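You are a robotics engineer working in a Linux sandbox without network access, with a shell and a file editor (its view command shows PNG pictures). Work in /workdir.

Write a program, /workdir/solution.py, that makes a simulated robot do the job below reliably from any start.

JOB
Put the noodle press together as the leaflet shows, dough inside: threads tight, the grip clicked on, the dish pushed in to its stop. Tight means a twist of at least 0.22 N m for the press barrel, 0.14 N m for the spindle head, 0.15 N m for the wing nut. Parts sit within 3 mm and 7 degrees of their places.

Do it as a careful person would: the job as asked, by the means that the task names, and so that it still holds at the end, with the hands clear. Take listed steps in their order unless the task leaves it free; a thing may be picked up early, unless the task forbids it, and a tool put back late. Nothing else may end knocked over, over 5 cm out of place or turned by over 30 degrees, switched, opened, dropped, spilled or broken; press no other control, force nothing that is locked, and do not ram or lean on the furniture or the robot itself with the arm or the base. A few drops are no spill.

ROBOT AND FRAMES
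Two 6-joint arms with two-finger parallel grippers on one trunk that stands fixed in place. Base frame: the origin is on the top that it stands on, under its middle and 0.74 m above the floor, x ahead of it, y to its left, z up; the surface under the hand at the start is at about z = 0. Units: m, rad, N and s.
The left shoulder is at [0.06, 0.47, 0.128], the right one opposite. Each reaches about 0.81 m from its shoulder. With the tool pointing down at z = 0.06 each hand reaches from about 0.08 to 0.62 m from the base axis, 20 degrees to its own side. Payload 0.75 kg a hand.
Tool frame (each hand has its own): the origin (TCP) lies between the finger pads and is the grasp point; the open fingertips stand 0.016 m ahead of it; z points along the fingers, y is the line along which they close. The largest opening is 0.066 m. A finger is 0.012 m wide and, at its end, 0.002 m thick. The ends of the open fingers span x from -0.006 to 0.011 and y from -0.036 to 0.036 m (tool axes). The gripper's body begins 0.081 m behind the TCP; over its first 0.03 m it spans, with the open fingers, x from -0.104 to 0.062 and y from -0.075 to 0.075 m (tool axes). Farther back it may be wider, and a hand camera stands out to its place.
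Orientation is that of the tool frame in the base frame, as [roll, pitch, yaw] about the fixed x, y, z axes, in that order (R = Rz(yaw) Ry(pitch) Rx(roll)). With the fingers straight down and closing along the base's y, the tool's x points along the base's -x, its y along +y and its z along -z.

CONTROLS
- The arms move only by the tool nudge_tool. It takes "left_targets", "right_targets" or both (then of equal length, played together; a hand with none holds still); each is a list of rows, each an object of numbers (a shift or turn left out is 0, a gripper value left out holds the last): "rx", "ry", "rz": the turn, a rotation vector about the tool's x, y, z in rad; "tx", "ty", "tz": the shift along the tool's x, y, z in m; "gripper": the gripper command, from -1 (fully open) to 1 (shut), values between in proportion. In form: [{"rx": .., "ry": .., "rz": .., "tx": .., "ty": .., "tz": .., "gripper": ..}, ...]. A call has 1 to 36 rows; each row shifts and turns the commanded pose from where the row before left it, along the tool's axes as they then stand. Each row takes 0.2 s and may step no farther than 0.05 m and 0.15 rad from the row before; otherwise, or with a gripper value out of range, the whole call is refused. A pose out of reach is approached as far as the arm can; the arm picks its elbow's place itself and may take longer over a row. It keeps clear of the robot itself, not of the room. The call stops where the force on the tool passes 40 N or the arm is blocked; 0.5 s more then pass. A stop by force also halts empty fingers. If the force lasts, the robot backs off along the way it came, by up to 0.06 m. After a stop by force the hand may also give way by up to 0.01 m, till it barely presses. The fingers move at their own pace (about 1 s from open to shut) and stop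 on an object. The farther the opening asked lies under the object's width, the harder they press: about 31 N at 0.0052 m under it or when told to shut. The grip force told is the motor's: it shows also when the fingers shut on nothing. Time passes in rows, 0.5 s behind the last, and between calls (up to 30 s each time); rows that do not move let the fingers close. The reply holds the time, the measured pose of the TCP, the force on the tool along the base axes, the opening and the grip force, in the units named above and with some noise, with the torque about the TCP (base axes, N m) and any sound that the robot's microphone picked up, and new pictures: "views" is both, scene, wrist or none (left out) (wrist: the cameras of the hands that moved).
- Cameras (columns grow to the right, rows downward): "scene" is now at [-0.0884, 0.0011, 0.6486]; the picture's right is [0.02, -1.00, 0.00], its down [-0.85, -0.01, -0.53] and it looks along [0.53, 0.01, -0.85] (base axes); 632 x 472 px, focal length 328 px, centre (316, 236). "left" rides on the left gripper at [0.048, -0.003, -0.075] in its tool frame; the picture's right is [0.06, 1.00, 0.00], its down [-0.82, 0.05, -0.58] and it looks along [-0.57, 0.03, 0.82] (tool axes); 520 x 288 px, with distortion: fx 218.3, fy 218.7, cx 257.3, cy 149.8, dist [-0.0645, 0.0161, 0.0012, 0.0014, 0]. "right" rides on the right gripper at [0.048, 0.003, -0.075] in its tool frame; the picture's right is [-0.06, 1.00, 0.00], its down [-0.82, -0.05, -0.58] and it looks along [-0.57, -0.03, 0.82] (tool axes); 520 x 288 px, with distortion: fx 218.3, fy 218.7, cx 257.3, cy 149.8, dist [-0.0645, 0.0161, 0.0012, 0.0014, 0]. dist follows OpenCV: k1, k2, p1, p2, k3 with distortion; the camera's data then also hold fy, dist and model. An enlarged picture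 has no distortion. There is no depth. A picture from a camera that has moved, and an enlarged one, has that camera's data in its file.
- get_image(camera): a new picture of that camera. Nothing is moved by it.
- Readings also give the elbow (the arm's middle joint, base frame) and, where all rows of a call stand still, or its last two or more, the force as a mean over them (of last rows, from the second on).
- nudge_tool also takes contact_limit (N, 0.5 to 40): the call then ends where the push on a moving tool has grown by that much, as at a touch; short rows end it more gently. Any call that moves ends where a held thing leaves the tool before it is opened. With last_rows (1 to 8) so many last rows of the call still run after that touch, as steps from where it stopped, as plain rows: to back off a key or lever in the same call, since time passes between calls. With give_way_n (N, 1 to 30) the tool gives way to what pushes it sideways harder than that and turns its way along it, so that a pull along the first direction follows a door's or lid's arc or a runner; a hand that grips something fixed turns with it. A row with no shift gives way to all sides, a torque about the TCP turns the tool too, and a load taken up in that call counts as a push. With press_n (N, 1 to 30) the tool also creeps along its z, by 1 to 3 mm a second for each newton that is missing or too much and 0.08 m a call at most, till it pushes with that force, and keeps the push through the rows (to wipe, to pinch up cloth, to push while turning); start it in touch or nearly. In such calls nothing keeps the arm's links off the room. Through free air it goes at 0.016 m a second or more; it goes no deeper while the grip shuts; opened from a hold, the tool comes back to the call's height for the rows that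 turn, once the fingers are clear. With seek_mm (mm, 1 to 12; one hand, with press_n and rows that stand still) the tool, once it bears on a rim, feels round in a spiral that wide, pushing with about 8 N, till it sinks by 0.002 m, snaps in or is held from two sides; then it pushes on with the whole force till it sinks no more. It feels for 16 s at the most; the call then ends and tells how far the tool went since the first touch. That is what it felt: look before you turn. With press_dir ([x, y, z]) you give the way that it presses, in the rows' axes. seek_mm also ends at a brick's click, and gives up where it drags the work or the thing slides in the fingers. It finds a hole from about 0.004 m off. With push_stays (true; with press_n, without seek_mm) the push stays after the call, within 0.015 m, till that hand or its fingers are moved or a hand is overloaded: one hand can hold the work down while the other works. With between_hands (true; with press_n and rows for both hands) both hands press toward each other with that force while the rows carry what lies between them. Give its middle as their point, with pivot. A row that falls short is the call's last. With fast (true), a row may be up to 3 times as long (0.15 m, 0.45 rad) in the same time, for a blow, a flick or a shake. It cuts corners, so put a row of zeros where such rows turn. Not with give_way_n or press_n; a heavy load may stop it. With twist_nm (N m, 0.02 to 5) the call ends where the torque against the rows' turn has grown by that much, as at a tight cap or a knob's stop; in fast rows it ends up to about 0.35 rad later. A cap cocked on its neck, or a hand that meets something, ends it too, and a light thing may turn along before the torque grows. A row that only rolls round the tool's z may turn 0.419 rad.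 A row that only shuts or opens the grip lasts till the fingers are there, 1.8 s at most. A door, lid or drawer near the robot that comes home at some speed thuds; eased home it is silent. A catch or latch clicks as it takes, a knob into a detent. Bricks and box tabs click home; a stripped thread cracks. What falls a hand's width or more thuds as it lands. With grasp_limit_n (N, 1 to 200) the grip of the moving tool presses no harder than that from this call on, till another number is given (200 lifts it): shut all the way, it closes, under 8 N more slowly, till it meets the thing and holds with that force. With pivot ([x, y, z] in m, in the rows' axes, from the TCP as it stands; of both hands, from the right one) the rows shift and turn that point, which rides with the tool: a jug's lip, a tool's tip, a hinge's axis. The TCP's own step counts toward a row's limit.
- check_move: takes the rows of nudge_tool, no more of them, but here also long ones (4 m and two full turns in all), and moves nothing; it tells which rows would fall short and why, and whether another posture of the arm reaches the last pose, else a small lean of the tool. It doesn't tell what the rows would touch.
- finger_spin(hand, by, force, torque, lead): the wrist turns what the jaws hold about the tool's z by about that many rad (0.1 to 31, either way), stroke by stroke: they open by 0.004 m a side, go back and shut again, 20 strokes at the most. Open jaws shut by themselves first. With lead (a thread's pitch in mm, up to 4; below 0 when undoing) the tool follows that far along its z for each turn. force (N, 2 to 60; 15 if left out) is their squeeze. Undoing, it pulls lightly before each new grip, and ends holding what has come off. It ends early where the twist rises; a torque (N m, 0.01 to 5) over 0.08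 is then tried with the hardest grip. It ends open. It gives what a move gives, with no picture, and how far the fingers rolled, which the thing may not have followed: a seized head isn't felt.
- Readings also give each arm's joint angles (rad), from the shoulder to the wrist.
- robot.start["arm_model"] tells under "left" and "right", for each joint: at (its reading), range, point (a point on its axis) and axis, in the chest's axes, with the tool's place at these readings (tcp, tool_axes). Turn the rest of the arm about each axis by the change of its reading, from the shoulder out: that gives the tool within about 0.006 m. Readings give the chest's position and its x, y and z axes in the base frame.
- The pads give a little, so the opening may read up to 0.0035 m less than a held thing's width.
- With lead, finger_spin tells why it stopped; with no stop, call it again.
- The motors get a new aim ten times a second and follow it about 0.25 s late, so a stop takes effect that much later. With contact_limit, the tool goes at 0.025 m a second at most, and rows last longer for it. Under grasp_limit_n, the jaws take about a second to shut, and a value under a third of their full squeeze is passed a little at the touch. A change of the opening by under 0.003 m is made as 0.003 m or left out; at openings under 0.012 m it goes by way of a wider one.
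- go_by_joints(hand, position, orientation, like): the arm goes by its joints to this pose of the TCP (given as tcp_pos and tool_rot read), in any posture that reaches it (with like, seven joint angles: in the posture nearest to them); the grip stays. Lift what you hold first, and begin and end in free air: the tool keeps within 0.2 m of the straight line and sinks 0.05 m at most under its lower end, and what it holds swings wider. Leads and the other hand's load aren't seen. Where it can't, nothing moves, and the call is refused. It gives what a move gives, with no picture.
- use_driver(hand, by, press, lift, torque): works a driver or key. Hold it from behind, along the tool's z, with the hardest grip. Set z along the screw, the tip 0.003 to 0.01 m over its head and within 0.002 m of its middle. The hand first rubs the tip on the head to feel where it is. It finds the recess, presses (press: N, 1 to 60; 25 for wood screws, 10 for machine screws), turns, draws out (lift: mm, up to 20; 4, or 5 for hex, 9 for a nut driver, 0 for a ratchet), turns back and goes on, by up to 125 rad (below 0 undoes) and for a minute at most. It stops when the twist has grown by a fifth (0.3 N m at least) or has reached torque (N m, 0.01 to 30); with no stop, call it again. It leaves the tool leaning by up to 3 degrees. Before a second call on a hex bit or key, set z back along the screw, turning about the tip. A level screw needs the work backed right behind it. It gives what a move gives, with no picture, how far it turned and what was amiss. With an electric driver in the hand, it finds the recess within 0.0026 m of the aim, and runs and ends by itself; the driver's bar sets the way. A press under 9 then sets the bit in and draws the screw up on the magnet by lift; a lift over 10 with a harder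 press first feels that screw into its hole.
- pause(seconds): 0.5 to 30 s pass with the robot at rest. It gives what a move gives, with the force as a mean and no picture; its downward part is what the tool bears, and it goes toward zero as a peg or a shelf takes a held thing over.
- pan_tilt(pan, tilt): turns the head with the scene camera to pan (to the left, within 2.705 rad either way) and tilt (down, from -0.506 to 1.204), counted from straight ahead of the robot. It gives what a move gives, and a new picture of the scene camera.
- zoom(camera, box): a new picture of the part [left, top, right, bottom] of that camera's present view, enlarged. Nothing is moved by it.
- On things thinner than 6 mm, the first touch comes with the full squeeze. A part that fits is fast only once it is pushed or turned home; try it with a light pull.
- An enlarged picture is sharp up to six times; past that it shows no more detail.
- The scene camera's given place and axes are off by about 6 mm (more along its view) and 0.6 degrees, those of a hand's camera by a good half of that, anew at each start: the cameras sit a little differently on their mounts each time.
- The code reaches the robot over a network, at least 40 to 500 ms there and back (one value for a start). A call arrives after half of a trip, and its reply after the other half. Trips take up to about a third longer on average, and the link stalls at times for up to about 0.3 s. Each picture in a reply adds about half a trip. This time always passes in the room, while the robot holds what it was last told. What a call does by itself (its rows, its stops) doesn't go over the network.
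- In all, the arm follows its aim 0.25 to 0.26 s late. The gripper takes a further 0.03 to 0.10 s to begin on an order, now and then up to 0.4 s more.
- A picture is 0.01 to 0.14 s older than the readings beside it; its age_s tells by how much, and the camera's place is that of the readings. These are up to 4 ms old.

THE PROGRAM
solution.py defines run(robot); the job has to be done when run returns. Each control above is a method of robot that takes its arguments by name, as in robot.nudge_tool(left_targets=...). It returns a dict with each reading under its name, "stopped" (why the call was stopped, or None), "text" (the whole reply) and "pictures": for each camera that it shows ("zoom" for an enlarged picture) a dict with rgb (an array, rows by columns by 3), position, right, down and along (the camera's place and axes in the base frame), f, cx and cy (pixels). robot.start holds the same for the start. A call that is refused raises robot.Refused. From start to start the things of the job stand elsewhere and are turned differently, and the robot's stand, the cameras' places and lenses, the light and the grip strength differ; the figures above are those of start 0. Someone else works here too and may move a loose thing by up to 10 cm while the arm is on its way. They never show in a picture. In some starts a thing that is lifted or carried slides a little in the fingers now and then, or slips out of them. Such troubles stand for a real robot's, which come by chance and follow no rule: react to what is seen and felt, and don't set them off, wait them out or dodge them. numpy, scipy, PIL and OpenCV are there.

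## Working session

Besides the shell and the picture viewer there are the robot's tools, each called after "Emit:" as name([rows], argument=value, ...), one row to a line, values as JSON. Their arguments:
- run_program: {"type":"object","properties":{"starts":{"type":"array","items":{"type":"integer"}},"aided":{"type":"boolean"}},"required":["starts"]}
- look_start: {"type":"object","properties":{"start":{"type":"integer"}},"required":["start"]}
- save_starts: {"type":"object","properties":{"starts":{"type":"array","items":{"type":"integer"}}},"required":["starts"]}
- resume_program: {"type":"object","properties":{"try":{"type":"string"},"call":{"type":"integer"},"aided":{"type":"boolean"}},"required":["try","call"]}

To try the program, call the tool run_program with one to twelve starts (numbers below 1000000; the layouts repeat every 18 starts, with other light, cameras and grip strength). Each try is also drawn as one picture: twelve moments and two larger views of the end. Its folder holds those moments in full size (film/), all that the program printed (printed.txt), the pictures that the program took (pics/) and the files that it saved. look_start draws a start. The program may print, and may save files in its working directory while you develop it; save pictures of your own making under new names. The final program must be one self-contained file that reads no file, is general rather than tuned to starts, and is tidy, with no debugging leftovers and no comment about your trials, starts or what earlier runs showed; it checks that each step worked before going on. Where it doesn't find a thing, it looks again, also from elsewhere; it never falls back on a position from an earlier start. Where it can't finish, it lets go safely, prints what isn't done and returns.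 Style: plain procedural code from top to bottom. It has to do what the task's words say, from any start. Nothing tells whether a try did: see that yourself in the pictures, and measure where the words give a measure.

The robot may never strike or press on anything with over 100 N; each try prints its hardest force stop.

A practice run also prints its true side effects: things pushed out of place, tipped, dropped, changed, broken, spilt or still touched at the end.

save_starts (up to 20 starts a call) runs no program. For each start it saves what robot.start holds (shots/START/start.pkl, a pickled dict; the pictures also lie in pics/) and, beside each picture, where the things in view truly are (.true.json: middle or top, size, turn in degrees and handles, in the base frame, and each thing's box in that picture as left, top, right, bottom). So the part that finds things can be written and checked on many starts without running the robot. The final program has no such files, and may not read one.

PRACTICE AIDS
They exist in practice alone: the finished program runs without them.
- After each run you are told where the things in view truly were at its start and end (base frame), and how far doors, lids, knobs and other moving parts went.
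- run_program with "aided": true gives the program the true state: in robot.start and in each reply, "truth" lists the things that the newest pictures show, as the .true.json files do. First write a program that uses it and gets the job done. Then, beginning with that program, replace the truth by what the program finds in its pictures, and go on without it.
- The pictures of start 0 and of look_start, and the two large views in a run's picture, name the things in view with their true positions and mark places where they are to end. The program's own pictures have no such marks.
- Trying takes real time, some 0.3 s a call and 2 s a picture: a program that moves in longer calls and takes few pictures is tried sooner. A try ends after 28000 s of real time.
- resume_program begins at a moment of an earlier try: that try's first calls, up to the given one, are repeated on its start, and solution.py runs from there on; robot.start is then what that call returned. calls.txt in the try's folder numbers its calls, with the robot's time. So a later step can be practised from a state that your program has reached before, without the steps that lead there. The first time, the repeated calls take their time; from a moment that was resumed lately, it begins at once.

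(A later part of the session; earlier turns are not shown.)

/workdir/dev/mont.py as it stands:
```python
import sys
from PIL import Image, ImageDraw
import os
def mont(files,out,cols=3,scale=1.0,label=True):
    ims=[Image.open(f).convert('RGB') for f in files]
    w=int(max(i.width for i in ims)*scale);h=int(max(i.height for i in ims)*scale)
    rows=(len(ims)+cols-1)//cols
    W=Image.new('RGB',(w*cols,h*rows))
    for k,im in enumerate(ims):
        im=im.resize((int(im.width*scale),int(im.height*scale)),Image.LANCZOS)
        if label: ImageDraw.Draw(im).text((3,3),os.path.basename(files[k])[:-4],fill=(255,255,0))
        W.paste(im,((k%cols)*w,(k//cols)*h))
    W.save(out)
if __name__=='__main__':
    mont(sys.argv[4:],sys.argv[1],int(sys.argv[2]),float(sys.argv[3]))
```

View /tmp/a.png

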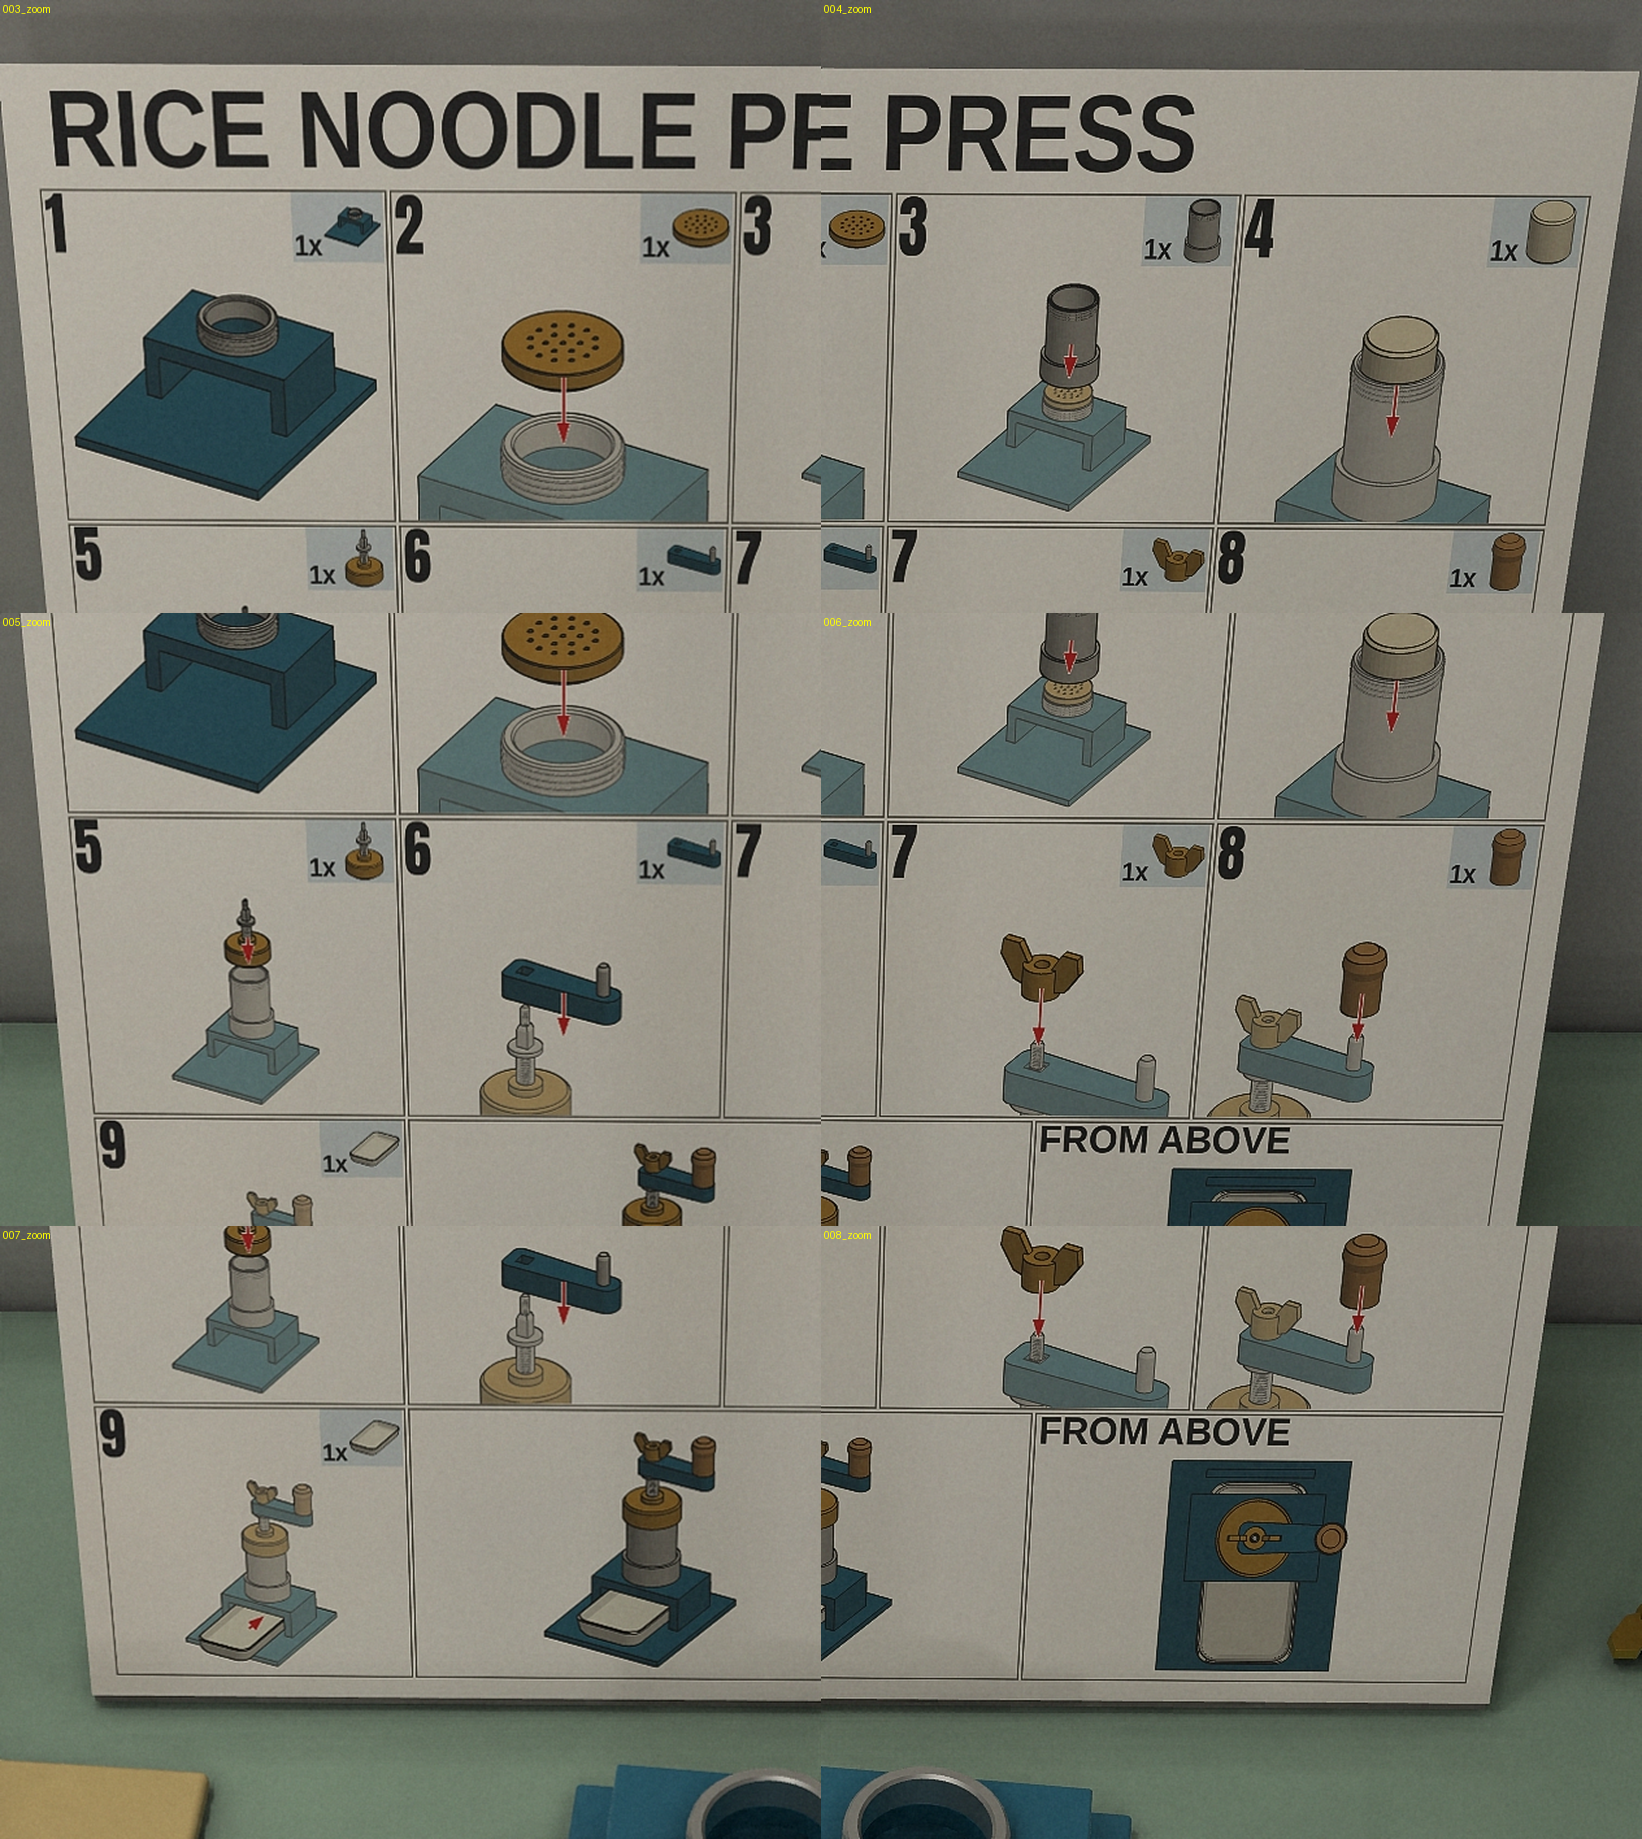

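View /tmp/b.png

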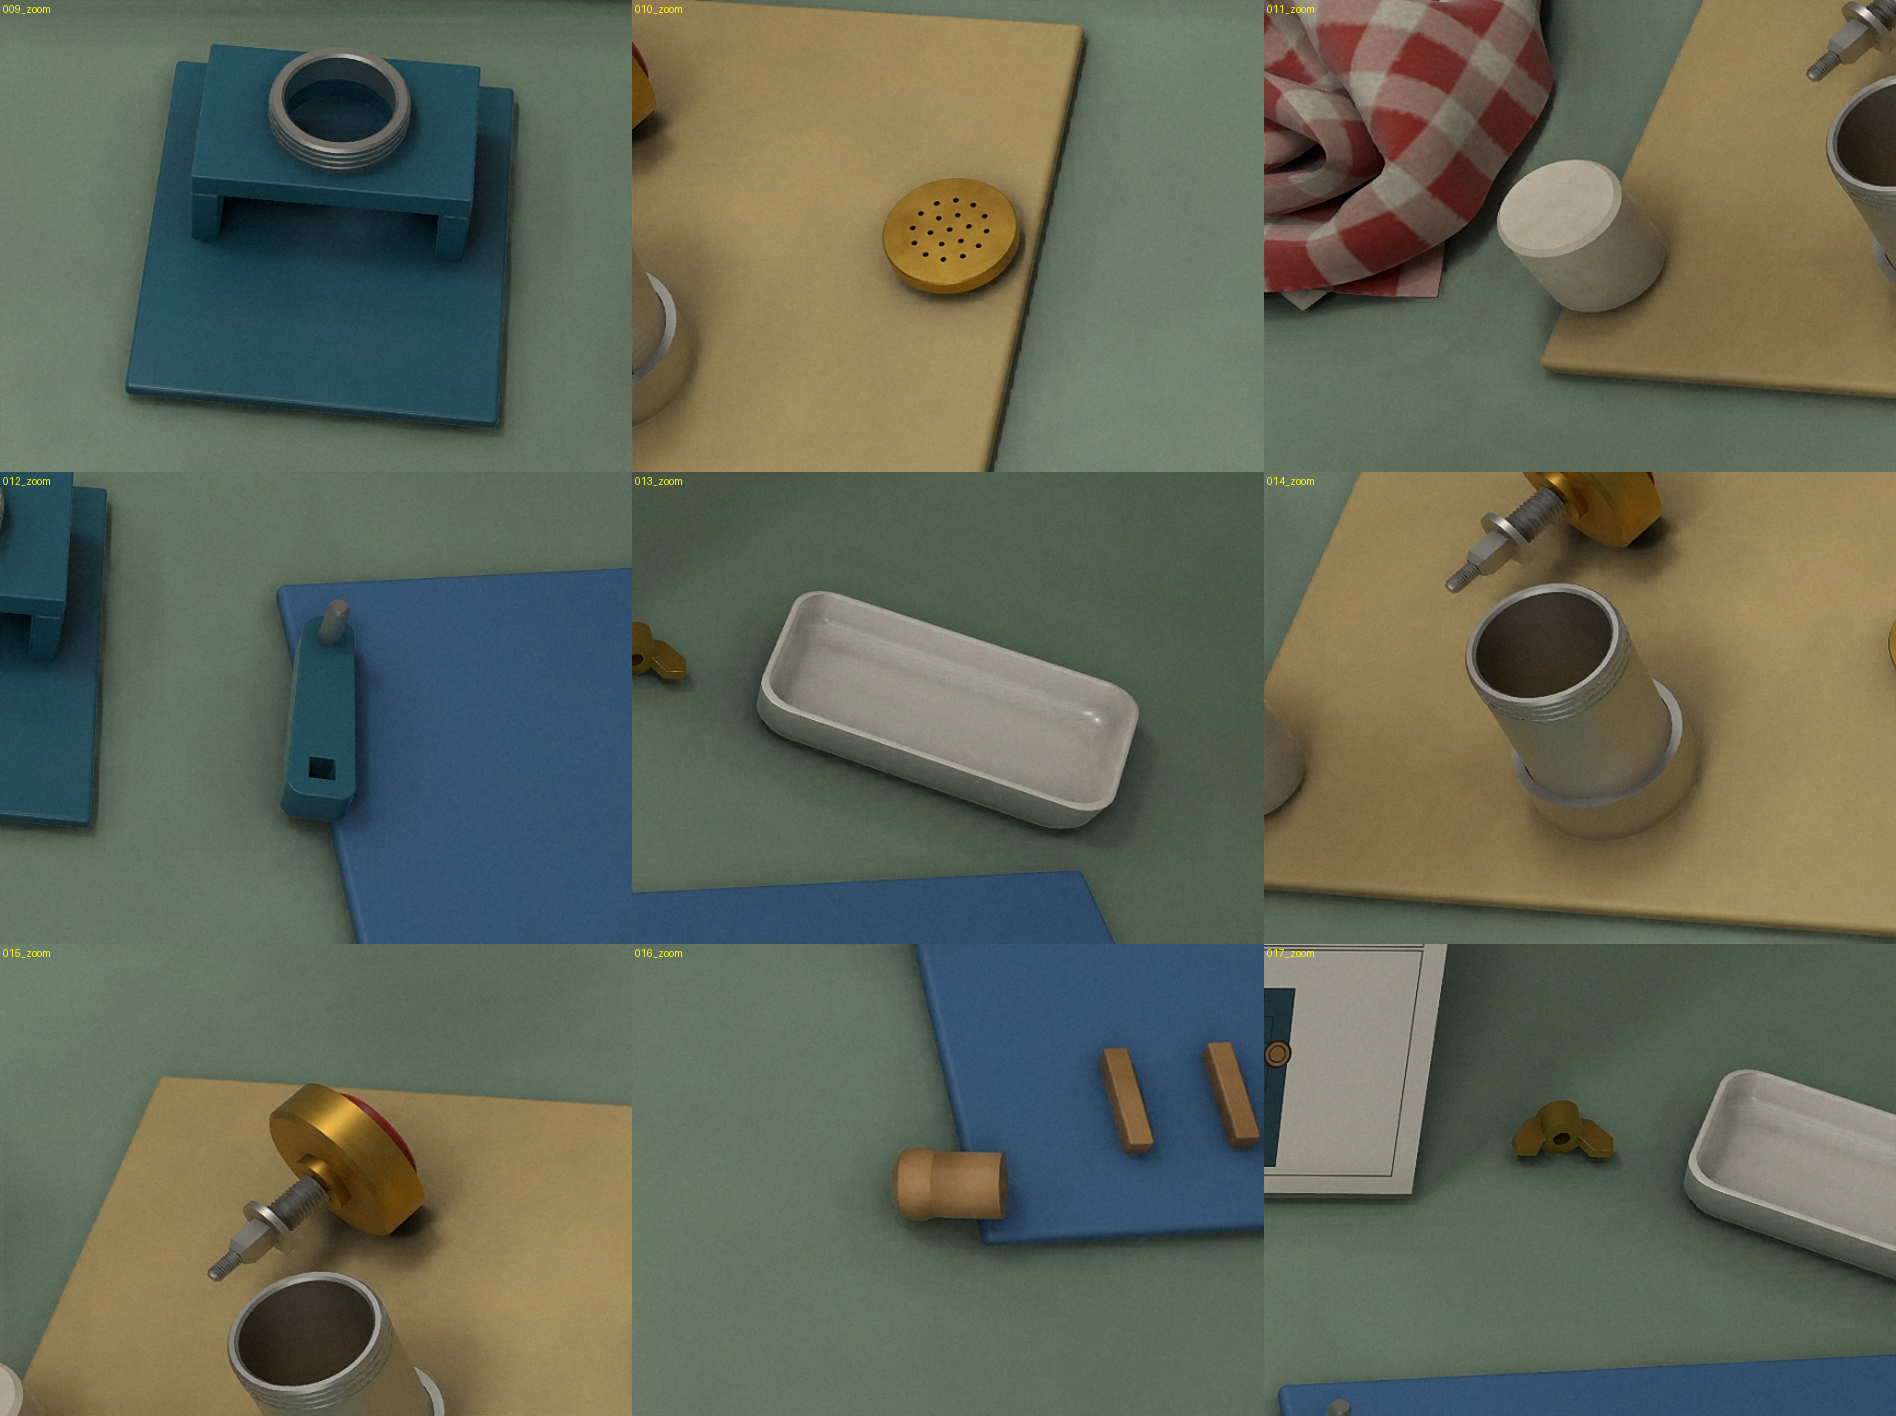

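```bash
cd /workdir; cat > solution.py <<'EOF'
import numpy as np, pickle, time, os
def show(r,h='left'):
    print(r['t'],r['stopped'],r[h+'_tcp_pos'],r[h+'_tool_rot'],r[h+'_ft_force'],r[h+'_wrist_torque'],r[h+'_joint angles'])
def run(robot):
    print(os.getcwd(), os.cpu_count(), os.path.exists('/workdir/dev/mont.py'))
    t0=time.time()
    r=robot.start; show(r)
    r=robot.nudge_tool(left_targets=[{"ty":0.03}]*3); show(r); print(time.time()-t0)
    for i in range(3):
        r=robot.nudge_tool(left_targets=[{"ty":0.0}]*2); show(r)
    print('small steps y')
    for i in range(8):
        r=robot.nudge_tool(left_targets=[{"ty":-0.001}]); show(r)
    print('small steps x')
    for i in range(8):
        r=robot.nudge_tool(left_targets=[{"tx":0.001}]); show(r)
    print('small steps z')
    for i in range(8):
        r=robot.nudge_tool(left_targets=[{"tz":0.001}]); show(r)
    print(time.time()-t0)
    r=robot.pause(seconds=10); show(r); print('pause',time.time()-t0)
    r=robot.get_image(camera='scene'); print('img',time.time()-t0, r.keys())
    r=robot.get_image(camera='left'); print('img',time.time()-t0)
    r=robot.zoom(camera='left',box=[200,100,300,160]); print('zoom',time.time()-t0,r['text'],{k:(v if k!='rgb' else v.shape) for k,v in r['pictures']['zoom'].items()})
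    r=robot.zoom(camera='left',box=[0,0,520,288]); print('zoom',time.time()-t0,r['text'],{k:(v if k!='rgb' else v.shape) for k,v in r['pictures']['zoom'].items()})
    r=robot.zoom(camera='left',box=[150,0,350,288]); print('zoom',time.time()-t0,r['text'],{k:(v if k!='rgb' else v.shape) for k,v in r['pictures']['zoom'].items()})
    r=robot.zoom(camera='scene',box=[200,100,300,175]); print('zoom',time.time()-t0)
    r=robot.check_move(left_targets=[{"tx":-0.6}]); print(r['text'], r.keys())
    print(t0,time.time())
EOF
```

```text
(no output)
```

Emit:
run_program(starts=[0,1,2,3])

```text
start 0: the program ran to its end; ended at 34 s after 36 calls; force stops 0; side effects: none; picture: runs/004_start0/film.png
truly, at the start (base frame, m): noodle press stand middle [0.419, -0.041, 0.028], turned -96.0 degrees; noodle die middle [0.396, 0.175, 0.013], turned 13.0 degrees; dough roll middle [0.338, 0.42, 0.027], turned 34.0 degrees; crank middle [0.376, -0.182, 0.025], turned -9.0 degrees; noodle dish middle [0.542, -0.417, 0.01], turned 153.0 degrees; press barrel middle [0.342, 0.291, 0.046], turned 86.0 degrees; spindle head middle [0.434, 0.331, 0.037], turned 147.0 degrees; wing nut middle [0.574, -0.302, 0.009], turned -91.0 degrees; crank grip middle [0.23, -0.18, 0.015], turned 140.0 degrees; beige prep board middle [0.402, 0.286, 0.004], turned -94.0 degrees; blue prep board middle [0.339, -0.323, 0.008], turned -86.0 degrees; noodle press leaflet middle [0.639, -0.028, 0.133], turned -90.0 degrees
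truly, at the end (base frame, m): noodle press stand middle [0.419, -0.041, 0.028], turned -96.0 degrees; noodle die middle [0.396, 0.175, 0.013], turned 13.0 degrees; dough roll middle [0.338, 0.42, 0.027], turned 34.0 degrees; crank middle [0.376, -0.182, 0.025], turned -9.0 degrees; noodle dish middle [0.542, -0.417, 0.01], turned 153.0 degrees; press barrel middle [0.342, 0.291, 0.046], turned 86.0 degrees; spindle head middle [0.434, 0.331, 0.037], turned 147.0 degrees; wing nut middle [0.574, -0.302, 0.009], turned -91.0 degrees; crank grip middle [0.23, -0.18, 0.015], turned 140.0 degrees; beige prep board middle [0.402, 0.286, 0.004], turned -94.0 degrees; blue prep board middle [0.339, -0.323, 0.008], turned -86.0 degrees; noodle press leaflet middle [0.639, -0.028, 0.133], turned -90.0 degrees; napkin middle [0.393, 0.553, 0.019], its own corners [[0.388, 0.567, 0.001], [0.329, 0.482, 0.001], [0.484, 0.516, 0.001], [0.448, 0.68, -0.017]], 23% lying open
, 0.2187] [3.122, -0.016, 3.136] [8.3, -6.7, 3.2] [0.07, 0.1, -0.08] [0.789, 0.08, 0.0, 1.503, -0.003, 1.583, 0.782]
19.0 None [0.3269, 0.2023, 0.2175] [3.122, -0.016, 3.136] [8.5, -7.0, 4.4] [0.05, 0.08, -0.09] [0.789, 0.08, 0.0, 1.508, -0.003, 1.58, 0.782]
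19.7 None [0.3268, 0.2023, 0.2168] [3.12, -0.016, 3.136] [8.2, -8.3, 4.4] [0.08, 0.11, -0.12] [0.789, 0.079, 0.0, 1.511, -0.003, 1.578, 0.782]
20.5 None [0.3269, 0.2021, 0.2168] [3.122, -0.014, 3.136] [7.4, -6.4, 3.5] [0.05, 0.11, -0.14] [0.789, 0.079, 0.0, 1.511, -0.003, 1.576, 0.782]
21.3 None [0.3268, 0.2021, 0.2145] [3.122, -0.014, 3.136] [7.4, -7.3, 4.2] [0.0, 0.05, -0.1] [0.789, 0.079, 0.0, 1.52, -0.003, 1.567, 0.782]
22.1 None [0.3267, 0.2021, 0.2144] [3.122, -0.014, 3.136] [7.6, -5.7, 2.7] [0.06, 0.13, -0.13] [0.789, 0.079, 0.0, 1.52, -0.003, 1.567, 0.784]
22.9 None [0.3267, 0.2019, 0.214] [3.122, -0.014, 3.136] [7.1, -5.9, 2.7] [0.05, 0.07, -0.13] [0.791, 0.079, 0.0, 1.522, -0.003, 1.564, 0.784]
25.289608240127563
33.5 None [0.3257, 0.2021, 0.2138] [3.123, -0.014, 3.135] [4.0, -4.4, 1.1] [0.03, 0.08, -0.12] [0.791, 0.077, 0.0, 1.525, -0.003, 1.564, 0.784]
pause 33.64301824569702
img 35.12843561172485 dict_keys(['stopped', 'text', 'taken', 'pictures'])
img 36.02320194244385
zoom 36.78971481323242 4.78 times; it has an f, cx and cy of its own {'position': array([0.279 , 0.1975, 0.2884]), 'right': array([-0.0519,  0.9985,  0.02  ]), 'down': array([0.825 , 0.0316, 0.5642]), 'along': array([ 0.5628,  0.0458, -0.8254]), 'f': 1043.6, 'cx': 295.5, 'cy': 239.9, 'age_s': 0.045, 'rgb': (289, 520, 3)}
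zoom 37.68579435348511 0.93 times; it has an f, cx and cy of its own {'position': array([0.279 , 0.1975, 0.2884]), 'right': array([-0.0519,  0.9985,  0.02  ]), 'down': array([0.825 , 0.0316, 0.5642]), 'along': array([ 0.5628,  0.0458, -0.8254]), 'f': 203.9, 'cx': 258.9, 'cy': 150.7, 'age_s': 0.046, 'rgb': (289, 520, 3)}
zoom 38.54310655593872 0.96 times; it has an f, cx and cy of its own {'position': array([0.279 , 0.1975, 0.2884]), 'right': array([-0.0519,  0.9985,  0.02  ]), 'down': array([0.825 , 0.0316, 0.5642]), 'along': array([ 0.5628,  0.0458, -0.8254]), 'f': 210.5, 'cx': 267.8, 'cy': 150.8, 'age_s': 0.026, 'rgb': (289, 520, 3)}
zoom 39.68854022026062
left hand would fall short: row 1 (row 1: the arm is stretched; short by 0.408 m and 0.0 rad; no clear posture reaches the last pose from here) dict_keys(['stopped', 'text', 'left hand would fall short', 'pictures'])
1798363411.4094377 1798363451.526404

start 1: the program ran to its end; ended at 37 s after 36 calls; force stops 0; side effects: none; picture: runs/004_start1/film.png
truly, at the start (base frame, m): noodle press stand middle [0.321, 0.012, 0.028], turned -84.0 degrees; noodle die middle [0.372, 0.355, 0.013], turned 10.0 degrees; dough roll middle [0.107, 0.249, 0.019], turned 68.0 degrees; crank middle [0.293, 0.148, 0.022], turned 60.0 degrees; noodle dish middle [0.229, -0.415, 0.016], turned -13.0 degrees; press barrel middle [0.287, 0.362, 0.036], turned -41.0 degrees; spindle head middle [0.349, 0.272, 0.049], turned 87.0 degrees; wing nut middle [0.347, -0.108, 0.016], turned 146.0 degrees; crank grip middle [0.215, -0.107, 0.016], turned 49.0 degrees; blue prep board middle [0.266, -0.251, 0.008], turned -87.0 degrees; beige prep board middle [0.302, 0.32, 0.004], turned -93.0 degrees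; noodle press leaflet middle [0.548, 0.038, 0.133], turned -89.0 degrees
truly, at the end (base frame, m): noodle press stand middle [0.321, 0.012, 0.028], turned -84.0 degrees; noodle die middle [0.372, 0.355, 0.013], turned 10.0 degrees; dough roll middle [0.107, 0.249, 0.019], turned 68.0 degrees; crank middle [0.293, 0.148, 0.022], turned 60.0 degrees; noodle dish middle [0.229, -0.415, 0.016], turned -13.0 degrees; press barrel middle [0.287, 0.362, 0.036], turned -41.0 degrees; spindle head middle [0.349, 0.272, 0.049], turned 87.0 degrees; wing nut middle [0.347, -0.108, 0.016], turned 146.0 degrees; crank grip middle [0.215, -0.107, 0.016], turned 49.0 degrees; beige prep board middle [0.302, 0.32, 0.004], turned -93.0 degrees; blue prep board middle [0.266, -0.251, 0.008], turned -87.0 degrees; noodle press leaflet middle [0.548, 0.038, 0.133], turned -89.0 degrees; napkin middle [0.294, 0.603, 0.019], its own corners [[0.289, 0.617, 0.001], [0.229, 0.532, 0.001], [0.384, 0.566, 0.001], [0.348, 0.73, -0.017]], 23% lying open
None [0.3131, 0.2343, 0.2194] [3.128, -0.014, 3.138] [6.6, -5.5, 3.4] [0.04, 0.09, -0.15] [0.75, -0.031, 0.0, 1.637, 0.0, 1.557, 0.745]
20.4 None [0.3136, 0.234, 0.219] [3.129, -0.012, 3.138] [6.2, -4.1, 3.7] [0.08, 0.08, -0.09] [0.75, -0.031, 0.0, 1.639, 0.0, 1.552, 0.745]
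21.3 None [0.3135, 0.2339, 0.2181] [3.129, -0.012, 3.137] [6.4, -4.9, 4.4] [0.05, 0.13, -0.06] [0.75, -0.031, 0.0, 1.642, 0.0, 1.55, 0.745]
22.1 None [0.3134, 0.234, 0.2172] [3.129, -0.012, 3.137] [5.7, -5.2, 2.9] [0.07, 0.11, -0.06] [0.75, -0.031, 0.0, 1.644, 0.0, 1.546, 0.745]
23.0 None [0.3127, 0.2347, 0.2152] [3.128, -0.015, 3.136] [7.8, -6.1, 3.6] [0.08, 0.07, -0.07] [0.75, -0.031, 0.0, 1.651, 0.0, 1.543, 0.745]
23.9 None [0.313, 0.2344, 0.2148] [3.128, -0.014, 3.136] [6.7, -4.2, 3.5] [0.06, 0.11, -0.07] [0.75, -0.031, 0.0, 1.655, 0.0, 1.539, 0.745]
24.7 None [0.3125, 0.2349, 0.2128] [3.126, -0.015, 3.136] [7.5, -5.9, 2.6] [0.07, 0.09, -0.1] [0.75, -0.031, 0.0, 1.66, 0.0, 1.536, 0.745]
30.758214473724365
35.4 None [0.3117, 0.235, 0.2129] [3.126, -0.015, 3.136] [2.7, -3.6, -0.1] [-0.01, 0.03, -0.06] [0.75, -0.035, 0.0, 1.663, 0.0, 1.536, 0.745]
pause 40.03580975532532
img 41.71601724624634 dict_keys(['stopped', 'text', 'taken', 'pictures'])
img 42.822450399398804
zoom 43.58326077461243 4.78 times; it has an f, cx and cy of its own {'position': array([0.2646, 0.2318, 0.2879]), 'right': array([-0.0545,  0.9984,  0.0172]), 'down': array([0.8262, 0.0354, 0.5623]), 'along': array([ 0.5607,  0.0449, -0.8267]), 'f': 1043.6, 'cx': 295.5, 'cy': 239.9, 'age_s': 0.043, 'rgb': (289, 520, 3)}
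zoom 44.54493474960327 0.93 times; it has an f, cx and cy of its own {'position': array([0.2646, 0.2318, 0.2879]), 'right': array([-0.0545,  0.9984,  0.0172]), 'down': array([0.8262, 0.0355, 0.5623]), 'along': array([ 0.5607,  0.0448, -0.8267]), 'f': 203.9, 'cx': 258.9, 'cy': 150.7, 'age_s': 0.052, 'rgb': (289, 520, 3)}
zoom 45.605117082595825 0.96 times; it has an f, cx and cy of its own {'position': array([0.2646, 0.2318, 0.2879]), 'right': array([-0.0545,  0.9984,  0.0172]), 'down': array([0.8262, 0.0355, 0.5624]), 'along': array([ 0.5608,  0.0448, -0.8267]), 'f': 210.5, 'cx': 267.8, 'cy': 150.8, 'age_s': 0.041, 'rgb': (289, 520, 3)}
zoom 46.61237287521362
left hand would fall short: row 1 (row 1: the arm is stretched; short by 0.377 m and 0.0 rad; no clear posture reaches the last pose from here) dict_keys(['stopped', 'text', 'left hand would fall short', 'pictures'])
1798363412.9442928 1798363460.0747

start 2: the program ran to its end; ended at 44 s after 36 calls; force stops 0; side effects: none; picture: runs/004_start2/film.png
truly, at the start (base frame, m): noodle press stand middle [0.392, 0.032, 0.028], turned -95.0 degrees; noodle die middle [0.213, 0.285, 0.009], turned 72.0 degrees; dough roll middle [0.352, 0.182, 0.019], turned 11.0 degrees; crank middle [0.197, 0.177, 0.017], turned -143.0 degrees; noodle dish middle [0.305, -0.345, 0.018], turned -163.0 degrees; press barrel middle [0.347, 0.416, 0.036], turned -118.0 degrees; spindle head middle [0.396, 0.32, 0.049], turned 88.0 degrees; wing nut middle [0.379, -0.141, 0.017], turned 172.0 degrees; crank grip middle [0.196, -0.102, 0.011], turned 135.0 degrees; blue prep board middle [0.355, -0.205, 0.008], turned -94.0 degrees; beige prep board middle [0.348, 0.367, 0.004], turned -92.0 degrees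; noodle press leaflet middle [0.6, 0.09, 0.133], turned -90.0 degrees
truly, at the end (base frame, m): noodle press stand middle [0.392, 0.032, 0.028], turned -95.0 degrees; noodle die middle [0.213, 0.285, 0.009], turned 72.0 degrees; dough roll middle [0.352, 0.182, 0.019], turned 11.0 degrees; crank middle [0.197, 0.177, 0.017], turned -143.0 degrees; noodle dish middle [0.305, -0.345, 0.018], turned -163.0 degrees; press barrel middle [0.347, 0.416, 0.036], turned -118.0 degrees; spindle head middle [0.396, 0.32, 0.049], turned 88.0 degrees; wing nut middle [0.379, -0.141, 0.017], turned 172.0 degrees; crank grip middle [0.196, -0.102, 0.011], turned 135.0 degrees; beige prep board middle [0.348, 0.367, 0.004], turned -92.0 degrees; blue prep board middle [0.355, -0.205, 0.008], turned -94.0 degrees; noodle press leaflet middle [0.6, 0.09, 0.133], turned -90.0 degrees; napkin middle [0.343, 0.653, 0.019], its own corners [[0.338, 0.667, 0.001], [0.279, 0.582, 0.001], [0.434, 0.616, 0.001], [0.398, 0.78, -0.017]], 23% lying open
[3.131, -0.017, -3.14] [8.7, -4.2, 2.6] [0.05, 0.1, -0.09] [0.541, -0.033, 0.0, 1.644, 0.002, 1.552, 0.541]
24.5 None [0.3561, 0.2919, 0.2177] [3.133, -0.015, 3.142] [7.8, -4.0, 2.8] [0.05, 0.09, -0.04] [0.541, -0.033, 0.0, 1.644, 0.002, 1.55, 0.541]
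25.5 None [0.3555, 0.2923, 0.2157] [3.131, -0.019, -3.141] [8.2, -4.6, 2.9] [0.05, 0.06, -0.08] [0.541, -0.033, 0.0, 1.653, 0.002, 1.545, 0.541]
26.5 None [0.3558, 0.2921, 0.2154] [3.133, -0.017, 3.141] [7.8, -3.5, 3.9] [0.06, 0.09, -0.03] [0.541, -0.033, 0.0, 1.655, 0.002, 1.541, 0.541]
27.6 None [0.3557, 0.2921, 0.2153] [3.133, -0.017, 3.141] [6.8, -3.3, 2.6] [0.05, 0.1, -0.06] [0.541, -0.035, 0.0, 1.655, 0.002, 1.541, 0.541]
28.6 None [0.3557, 0.292, 0.2143] [3.133, -0.015, 3.141] [7.3, -2.5, 2.6] [0.05, 0.09, -0.05] [0.541, -0.035, 0.0, 1.658, 0.002, 1.536, 0.541]
29.7 None [0.3553, 0.2921, 0.2129] [3.133, -0.017, 3.141] [7.0, -4.4, 2.9] [0.04, 0.09, -0.02] [0.541, -0.035, 0.0, 1.663, 0.002, 1.532, 0.541]
33.24817728996277
40.5 None [0.3549, 0.2921, 0.2124] [3.133, -0.017, 3.141] [4.5, -1.4, 1.2] [0.01, 0.06, -0.03] [0.543, -0.037, 0.0, 1.667, 0.002, 1.531, 0.541]
pause 42.32568883895874
img 44.008708238601685 dict_keys(['stopped', 'text', 'taken', 'pictures'])
img 45.34206557273865
zoom 46.409584283828735 4.78 times; it has an f, cx and cy of its own {'position': array([0.3077, 0.288 , 0.2875]), 'right': array([-0.0591,  0.9982,  0.0099]), 'down': array([0.827 , 0.0434, 0.5606]), 'along': array([ 0.5591,  0.0413, -0.8281]), 'f': 1043.6, 'cx': 295.5, 'cy': 239.9, 'age_s': 0.034, 'rgb': (289, 520, 3)}
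zoom 47.62953209877014 0.93 times; it has an f, cx and cy of its own {'position': array([0.3076, 0.288 , 0.2875]), 'right': array([-0.059 ,  0.9982,  0.0099]), 'down': array([0.827 , 0.0434, 0.5606]), 'along': array([ 0.5591,  0.0413, -0.8281]), 'f': 203.9, 'cx': 258.9, 'cy': 150.7, 'age_s': 0.042, 'rgb': (289, 520, 3)}
zoom 48.85592532157898 0.96 times; it has an f, cx and cy of its own {'position': array([0.3076, 0.288 , 0.2875]), 'right': array([-0.059 ,  0.9982,  0.0099]), 'down': array([0.827 , 0.0433, 0.5606]), 'along': array([ 0.5591,  0.0412, -0.8281]), 'f': 210.5, 'cx': 267.8, 'cy': 150.8, 'age_s': 0.039, 'rgb': (289, 520, 3)}
zoom 50.304436445236206
left hand would fall short: row 1 (row 1: the arm is stretched; short by 0.394 m and 0.0 rad; no clear posture reaches the last pose from here) dict_keys(['stopped', 'text', 'left hand would fall short', 'pictures'])
1798363414.3548732 1798363465.4073133

start 3: the program ran to its end; ended at 40 s after 36 calls; force stops 0; side effects: none; picture: runs/004_start3/film.png
truly, at the start (base frame, m): noodle press stand middle [0.384, -0.098, 0.028], turned -72.0 degrees; noodle die middle [0.155, 0.337, 0.005], turned 101.0 degrees; dough roll middle [0.286, 0.121, 0.027], turned -132.0 degrees; crank middle [0.252, -0.279, 0.028], turned 170.0 degrees; noodle dish middle [0.274, -0.362, 0.018], turned -90.0 degrees; press barrel middle [0.293, 0.212, 0.046], turned 85.0 degrees; spindle head middle [0.375, 0.215, 0.037], turned -157.0 degrees; wing nut middle [0.402, -0.572, 0.009], turned -121.0 degrees; crank grip middle [0.484, -0.386, 0.011], turned -78.0 degrees; beige prep board middle [0.353, 0.207, 0.004], turned -95.0 degrees; blue prep board middle [0.335, -0.35, 0.008], turned -89.0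 degrees; noodle press leaflet middle [0.593, -0.075, 0.133], turned -90.0 degrees
truly, at the end (base frame, m): noodle press stand middle [0.384, -0.098, 0.028], turned -72.0 degrees; noodle die middle [0.155, 0.337, 0.005], turned 101.0 degrees; dough roll middle [0.286, 0.121, 0.027], turned -132.0 degrees; crank middle [0.252, -0.279, 0.028], turned 170.0 degrees; noodle dish middle [0.274, -0.362, 0.018], turned -90.0 degrees; press barrel middle [0.293, 0.212, 0.046], turned 85.0 degrees; spindle head middle [0.375, 0.215, 0.037], turned -157.0 degrees; wing nut middle [0.402, -0.572, 0.009], turned -121.0 degrees; crank grip middle [0.484, -0.386, 0.011], turned -78.0 degrees; beige prep board middle [0.353, 0.207, 0.004], turned -95.0 degrees; blue prep board middle [0.335, -0.35, 0.008], turned -89.0 degrees; noodle press leaflet middle [0.593, -0.075, 0.133], turned -90.0 degrees
 None [0.282, 0.1021, 0.2182] [3.128, -0.009, 3.133] [6.1, -7.3, 3.2] [0.13, 0.07, -0.12] [1.026, 0.255, 0.0, 1.267, 0.002, 1.635, 1.018]
22.6 None [0.2819, 0.1026, 0.216] [3.126, -0.011, 3.133] [2.4, -3.7, 1.2] [-0.12, 0.0, -0.14] [1.026, 0.255, 0.0, 1.276, 0.002, 1.632, 1.018]
23.6 None [0.281, 0.1032, 0.216] [3.124, -0.01, 3.133] [4.5, -5.0, 3.6] [0.11, 0.14, -0.12] [1.028, 0.255, 0.0, 1.276, 0.0, 1.634, 1.019]
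24.6 None [0.2812, 0.1028, 0.2159] [3.126, -0.01, 3.133] [4.8, -5.0, 2.6] [0.08, 0.13, -0.09] [1.028, 0.255, 0.0, 1.276, 0.0, 1.632, 1.019]
25.6 None [0.281, 0.1029, 0.2139] [3.122, -0.011, 3.133] [5.5, -7.9, 4.3] [0.1, 0.16, -0.13] [1.03, 0.255, 0.0, 1.283, 0.0, 1.627, 1.019]
26.5 None [0.2811, 0.1026, 0.2138] [3.124, -0.011, 3.133] [4.6, -5.8, 3.7] [0.09, 0.18, -0.11] [1.03, 0.253, 0.0, 1.283, 0.0, 1.625, 1.019]
27.5 None [0.2807, 0.1031, 0.2114] [3.122, -0.012, 3.133] [6.0, -8.0, 3.9] [0.1, 0.12, -0.13] [1.03, 0.253, 0.0, 1.292, 0.0, 1.62, 1.019]
31.05077028274536
38.2 None [0.2802, 0.1031, 0.2115] [3.122, -0.011, 3.133] [2.4, -2.6, 1.1] [0.01, 0.08, -0.07] [1.03, 0.253, 0.0, 1.293, 0.0, 1.618, 1.019]
pause 40.329291343688965
img 42.01165843009949 dict_keys(['stopped', 'text', 'taken', 'pictures'])
img 43.058000564575195
zoom 44.047093629837036 4.78 times; it has an f, cx and cy of its own {'position': array([0.233 , 0.0999, 0.2862]), 'right': array([-0.051 ,  0.9985,  0.0202]), 'down': array([0.8234, 0.0307, 0.5666]), 'along': array([ 0.5651,  0.0455, -0.8238]), 'f': 1043.6, 'cx': 295.5, 'cy': 239.9, 'age_s': 0.021, 'rgb': (289, 520, 3)}
zoom 45.31009912490845 0.93 times; it has an f, cx and cy of its own {'position': array([0.233 , 0.0999, 0.2862]), 'right': array([-0.051 ,  0.9985,  0.0201]), 'down': array([0.8234, 0.0307, 0.5666]), 'along': array([ 0.5651,  0.0455, -0.8237]), 'f': 203.9, 'cx': 258.9, 'cy': 150.7, 'age_s': 0.031, 'rgb': (289, 520, 3)}
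zoom 46.37467074394226 0.96 times; it has an f, cx and cy of its own {'position': array([0.233 , 0.0999, 0.2862]), 'right': array([-0.051 ,  0.9985,  0.0201]), 'down': array([0.8234, 0.0307, 0.5666]), 'along': array([ 0.5651,  0.0455, -0.8237]), 'f': 210.5, 'cx': 267.8, 'cy': 150.8, 'age_s': 0.037, 'rgb': (289, 520, 3)}
zoom 47.67546343803406
left hand would fall short: row 1 (row 1: the arm is stretched; short by 0.436 m and 0.0 rad; no clear posture reaches the last pose from here) dict_keys(['stopped', 'text', 'left hand would fall short', 'pictures'])
1798363414.3538356 1798363462.5525668
```

```bash
cd /workdir; ls runs; cat runs/*_start1/printed.txt | cut -c1-330; tail -qn1 runs/00[4-9]*/printed.txt
```

```text
002_start0
003_start0
004_start0
004_start1
004_start2
004_start3
/workdir/runs/004_start1 2 True
0.0 None [0.3187, 0.1523, 0.2203] [3.124, -0.014, 3.136] [0.3, -0.1, 0.7] [0.01, 0.01, 0.0] [0.887, 0.187, 0.0, 1.356, 0.0, 1.621, 0.881]
1.2 None [0.3198, 0.2421, 0.2206] [3.127, -0.016, 3.14] [7.2, -7.0, 2.9] [0.04, 0.1, 0.14] [0.721, -0.031, 0.0, 1.634, 0.0, 1.56, 0.717]
1.5114212036132812
2.2 None [0.3191, 0.2427, 0.2202] [3.127, -0.016, 3.138] [6.8, -6.7, 2.9] [0.06, 0.12, 0.12] [0.721, -0.033, 0.0, 1.637, 0.0, 1.56, 0.717]
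3.3 None [0.3191, 0.2428, 0.2201] [3.127, -0.016, 3.138] [6.8, -6.3, 2.7] [0.09, 0.11, 0.07] [0.721, -0.033, 0.0, 1.637, 0.0, 1.56, 0.717]
4.4 None [0.319, 0.2429, 0.2201] [3.127, -0.016, 3.138] [5.6, -6.4, 2.9] [0.07, 0.09, 0.13] [0.721, -0.035, 0.0, 1.639, 0.0, 1.56, 0.717]
small steps y
5.2 None [0.319, 0.243, 0.2201] [3.126, -0.016, 3.138] [4.2, -3.5, 2.1] [0.02, 0.03, 0.03] [0.721, -0.035, 0.0, 1.639, 0.0, 1.56, 0.717]
6.1 None [0.319, 0.243, 0.2201] [3.127, -0.016, 3.138] [-1.4, 1.8, -2.7] [-0.04, 0.01, -0.03] [0.721, -0.035, 0.0, 1.639, 0.0, 1.56, 0.716]
6.9 None [0.3186, 0.2425, 0.2203] [3.127, -0.016, 3.138] [-5.1, 6.2, -5.3] [-0.04, -0.05, -0.12] [0.723, -0.035, 0.0, 1.639, 0.0, 1.56, 0.717]
7.8 None [0.3184, 0.2419, 0.2206] [3.127, -0.016, 3.138] [-4.7, 5.5, -5.0] [-0.1, -0.08, -0.11] [0.724, -0.035, 0.0, 1.637, 0.0, 1.56, 0.719]
8.6 None [0.3187, 0.2411, 0.2218] [3.129, -0.014, 3.138] [-5.7, 7.2, -4.4] [-0.08, -0.08, -0.11] [0.724, -0.035, 0.0, 1.634, 0.0, 1.562, 0.719]
9.5 None [0.3177, 0.2394, 0.2212] [3.128, -0.014, 3.138] [-6.1, 5.9, -3.5] [0.01, 0.07, -0.12] [0.73, -0.031, 0.0, 1.632, 0.0, 1.562, 0.724]
10.3 None [0.3181, 0.2389, 0.2213] [3.13, -0.014, 3.138] [-6.0, 6.7, -3.6] [-0.06, -0.04, -0.13] [0.73, -0.031, 0.0, 1.63, 0.0, 1.562, 0.724]
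11.2 None [0.3182, 0.2375, 0.2214] [3.13, -0.014, 3.136] [-6.5, 7.1, -4.5] [-0.05, -0.04, -0.15] [0.733, -0.026, 0.0, 1.625, 0.0, 1.562, 0.728]
small steps x
12.0 None [0.3179, 0.2366, 0.2214] [3.13, -0.014, 3.136] [-5.8, 6.1, -3.8] [-0.08, -0.05, -0.1] [0.737, -0.026, 0.0, 1.625, 0.0, 1.562, 0.73]
12.8 None [0.3176, 0.2357, 0.2214] [3.13, -0.014, 3.136] [-2.5, 3.1, -2.0] [-0.08, -0.1, -0.11] [0.738, -0.026, 0.0, 1.625, 0.0, 1.562, 0.731]
13.7 None [0.3172, 0.2352, 0.2215] [3.129, -0.012, 3.137] [-1.7, 3.5, -2.6] [-0.06, -0.07, -0.13] [0.74, -0.026, 0.0, 1.625, 0.0, 1.562, 0.733]
14.5 None [0.3168, 0.235, 0.2218] [3.129, -0.012, 3.137] [3.8, -1.9, 2.8] [0.05, 0.07, -0.09] [0.742, -0.026, 0.0, 1.625, 0.0, 1.56, 0.735]
15.4 None [0.3165, 0.2348, 0.2217] [3.129, -0.012, 3.137] [7.4, -4.1, 2.3] [-0.04, -0.04, -0.11] [0.742, -0.026, 0.0, 1.625, 0.0, 1.56, 0.737]
16.2 None [0.3163, 0.2347, 0.2217] [3.129, -0.012, 3.137] [4.9, -3.7, 1.7] [-0.03, -0.02, -0.12] [0.744, -0.026, 0.0, 1.625, 0.0, 1.56, 0.737]
17.1 None [0.3152, 0.234, 0.2212] [3.128, -0.014, 3.136] [7.9, -5.8, 2.7] [-0.04, -0.03, -0.13] [0.747, -0.026, 0.0, 1.627, 0.0, 1.56, 0.74]
17.9 None [0.3147, 0.2346, 0.221] [3.128, -0.014, 3.136] [8.6, -5.8, 3.1] [-0.08, -0.07, -0.11] [0.747, -0.03, 0.0, 1.628, 0.0, 1.56, 0.742]
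small steps z
18.8 None [0.3132, 0.2345, 0.2199] [3.126, -0.016, 3.136] [7.6, -7.2, 3.5] [0.07, 0.1, -0.08] [0.749, -0.031, 0.0, 1.635, 0.0, 1.559, 0.744]
19.6 None [0.3131, 0.2343, 0.2194] [3.128, -0.014, 3.138] [6.6, -5.5, 3.4] [0.04, 0.09, -0.15] [0.75, -0.031, 0.0, 1.637, 0.0, 1.557, 0.745]
20.4 None [0.3136, 0.234, 0.219] [3.129, -0.012, 3.138] [6.2, -4.1, 3.7] [0.08, 0.08, -0.09] [0.75, -0.031, 0.0, 1.639, 0.0, 1.552, 0.745]
21.3 None [0.3135, 0.2339, 0.2181] [3.129, -0.012, 3.137] [6.4, -4.9, 4.4] [0.05, 0.13, -0.06] [0.75, -0.031, 0.0, 1.642, 0.0, 1.55, 0.745]
22.1 None [0.3134, 0.234, 0.2172] [3.129, -0.012, 3.137] [5.7, -5.2, 2.9] [0.07, 0.11, -0.06] [0.75, -0.031, 0.0, 1.644, 0.0, 1.546, 0.745]
23.0 None [0.3127, 0.2347, 0.2152] [3.128, -0.015, 3.136] [7.8, -6.1, 3.6] [0.08, 0.07, -0.07] [0.75, -0.031, 0.0, 1.651, 0.0, 1.543, 0.745]
23.9 None [0.313, 0.2344, 0.2148] [3.128, -0.014, 3.136] [6.7, -4.2, 3.5] [0.06, 0.11, -0.07] [0.75, -0.031, 0.0, 1.655, 0.0, 1.539, 0.745]
24.7 None [0.3125, 0.2349, 0.2128] [3.126, -0.015, 3.136] [7.5, -5.9, 2.6] [0.07, 0.09, -0.1] [0.75, -0.031, 0.0, 1.66, 0.0, 1.536, 0.745]
30.758214473724365
35.4 None [0.3117, 0.235, 0.2129] [3.126, -0.015, 3.136] [2.7, -3.6, -0.1] [-0.01, 0.03, -0.06] [0.75, -0.035, 0.0, 1.663, 0.0, 1.536, 0.745]
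pause 40.03580975532532
img 41.71601724624634 dict_keys(['stopped', 'text', 'taken', 'pictures'])
img 42.822450399398804
zoom 43.58326077461243 4.78 times; it has an f, cx and cy of its own {'position': array([0.2646, 0.2318, 0.2879]), 'right': array([-0.0545,  0.9984,  0.0172]), 'down': array([0.8262, 0.0354, 0.5623]), 'along': array([ 0.5607,  0.0449, -0.8267]), 'f': 1043.6, 'cx': 295.5, 'cy': 239.9, 'age_s': 0.043, 'rgb': (289, 520, 3)}
zoom 44.54493474960327 0.93 times; it has an f, cx and cy of its own {'position': array([0.2646, 0.2318, 0.2879]), 'right': array([-0.0545,  0.9984,  0.0172]), 'down': array([0.8262, 0.0355, 0.5623]), 'along': array([ 0.5607,  0.0448, -0.8267]), 'f': 203.9, 'cx': 258.9, 'cy': 150.7, 'age_s': 0.052, 'rgb': (289, 520, 3)}
zoom 45.605117082595825 0.96 times; it has an f, cx and cy of its own {'position': array([0.2646, 0.2318, 0.2879]), 'right': array([-0.0545,  0.9984,  0.0172]), 'down': array([0.8262, 0.0355, 0.5624]), 'along': array([ 0.5608,  0.0448, -0.8267]), 'f': 210.5, 'cx': 267.8, 'cy': 150.8, 'age_s': 0.041, 'rgb': (289, 520, 3)}
zoom 46.61237287521362
left hand would fall short: row 1 (row 1: the arm is stretched; short by 0.377 m and 0.0 rad; no clear posture reaches the last pose from here) dict_keys(['stopped', 'text', 'left hand would fall short', 'pictures'])
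1798363412.9442928 1798363460.0747
1798363411.4094377 1798363451.526404
1798363412.9442928 1798363460.0747
1798363414.3548732 1798363465.4073133
1798363414.3538356 1798363462.5525668
```

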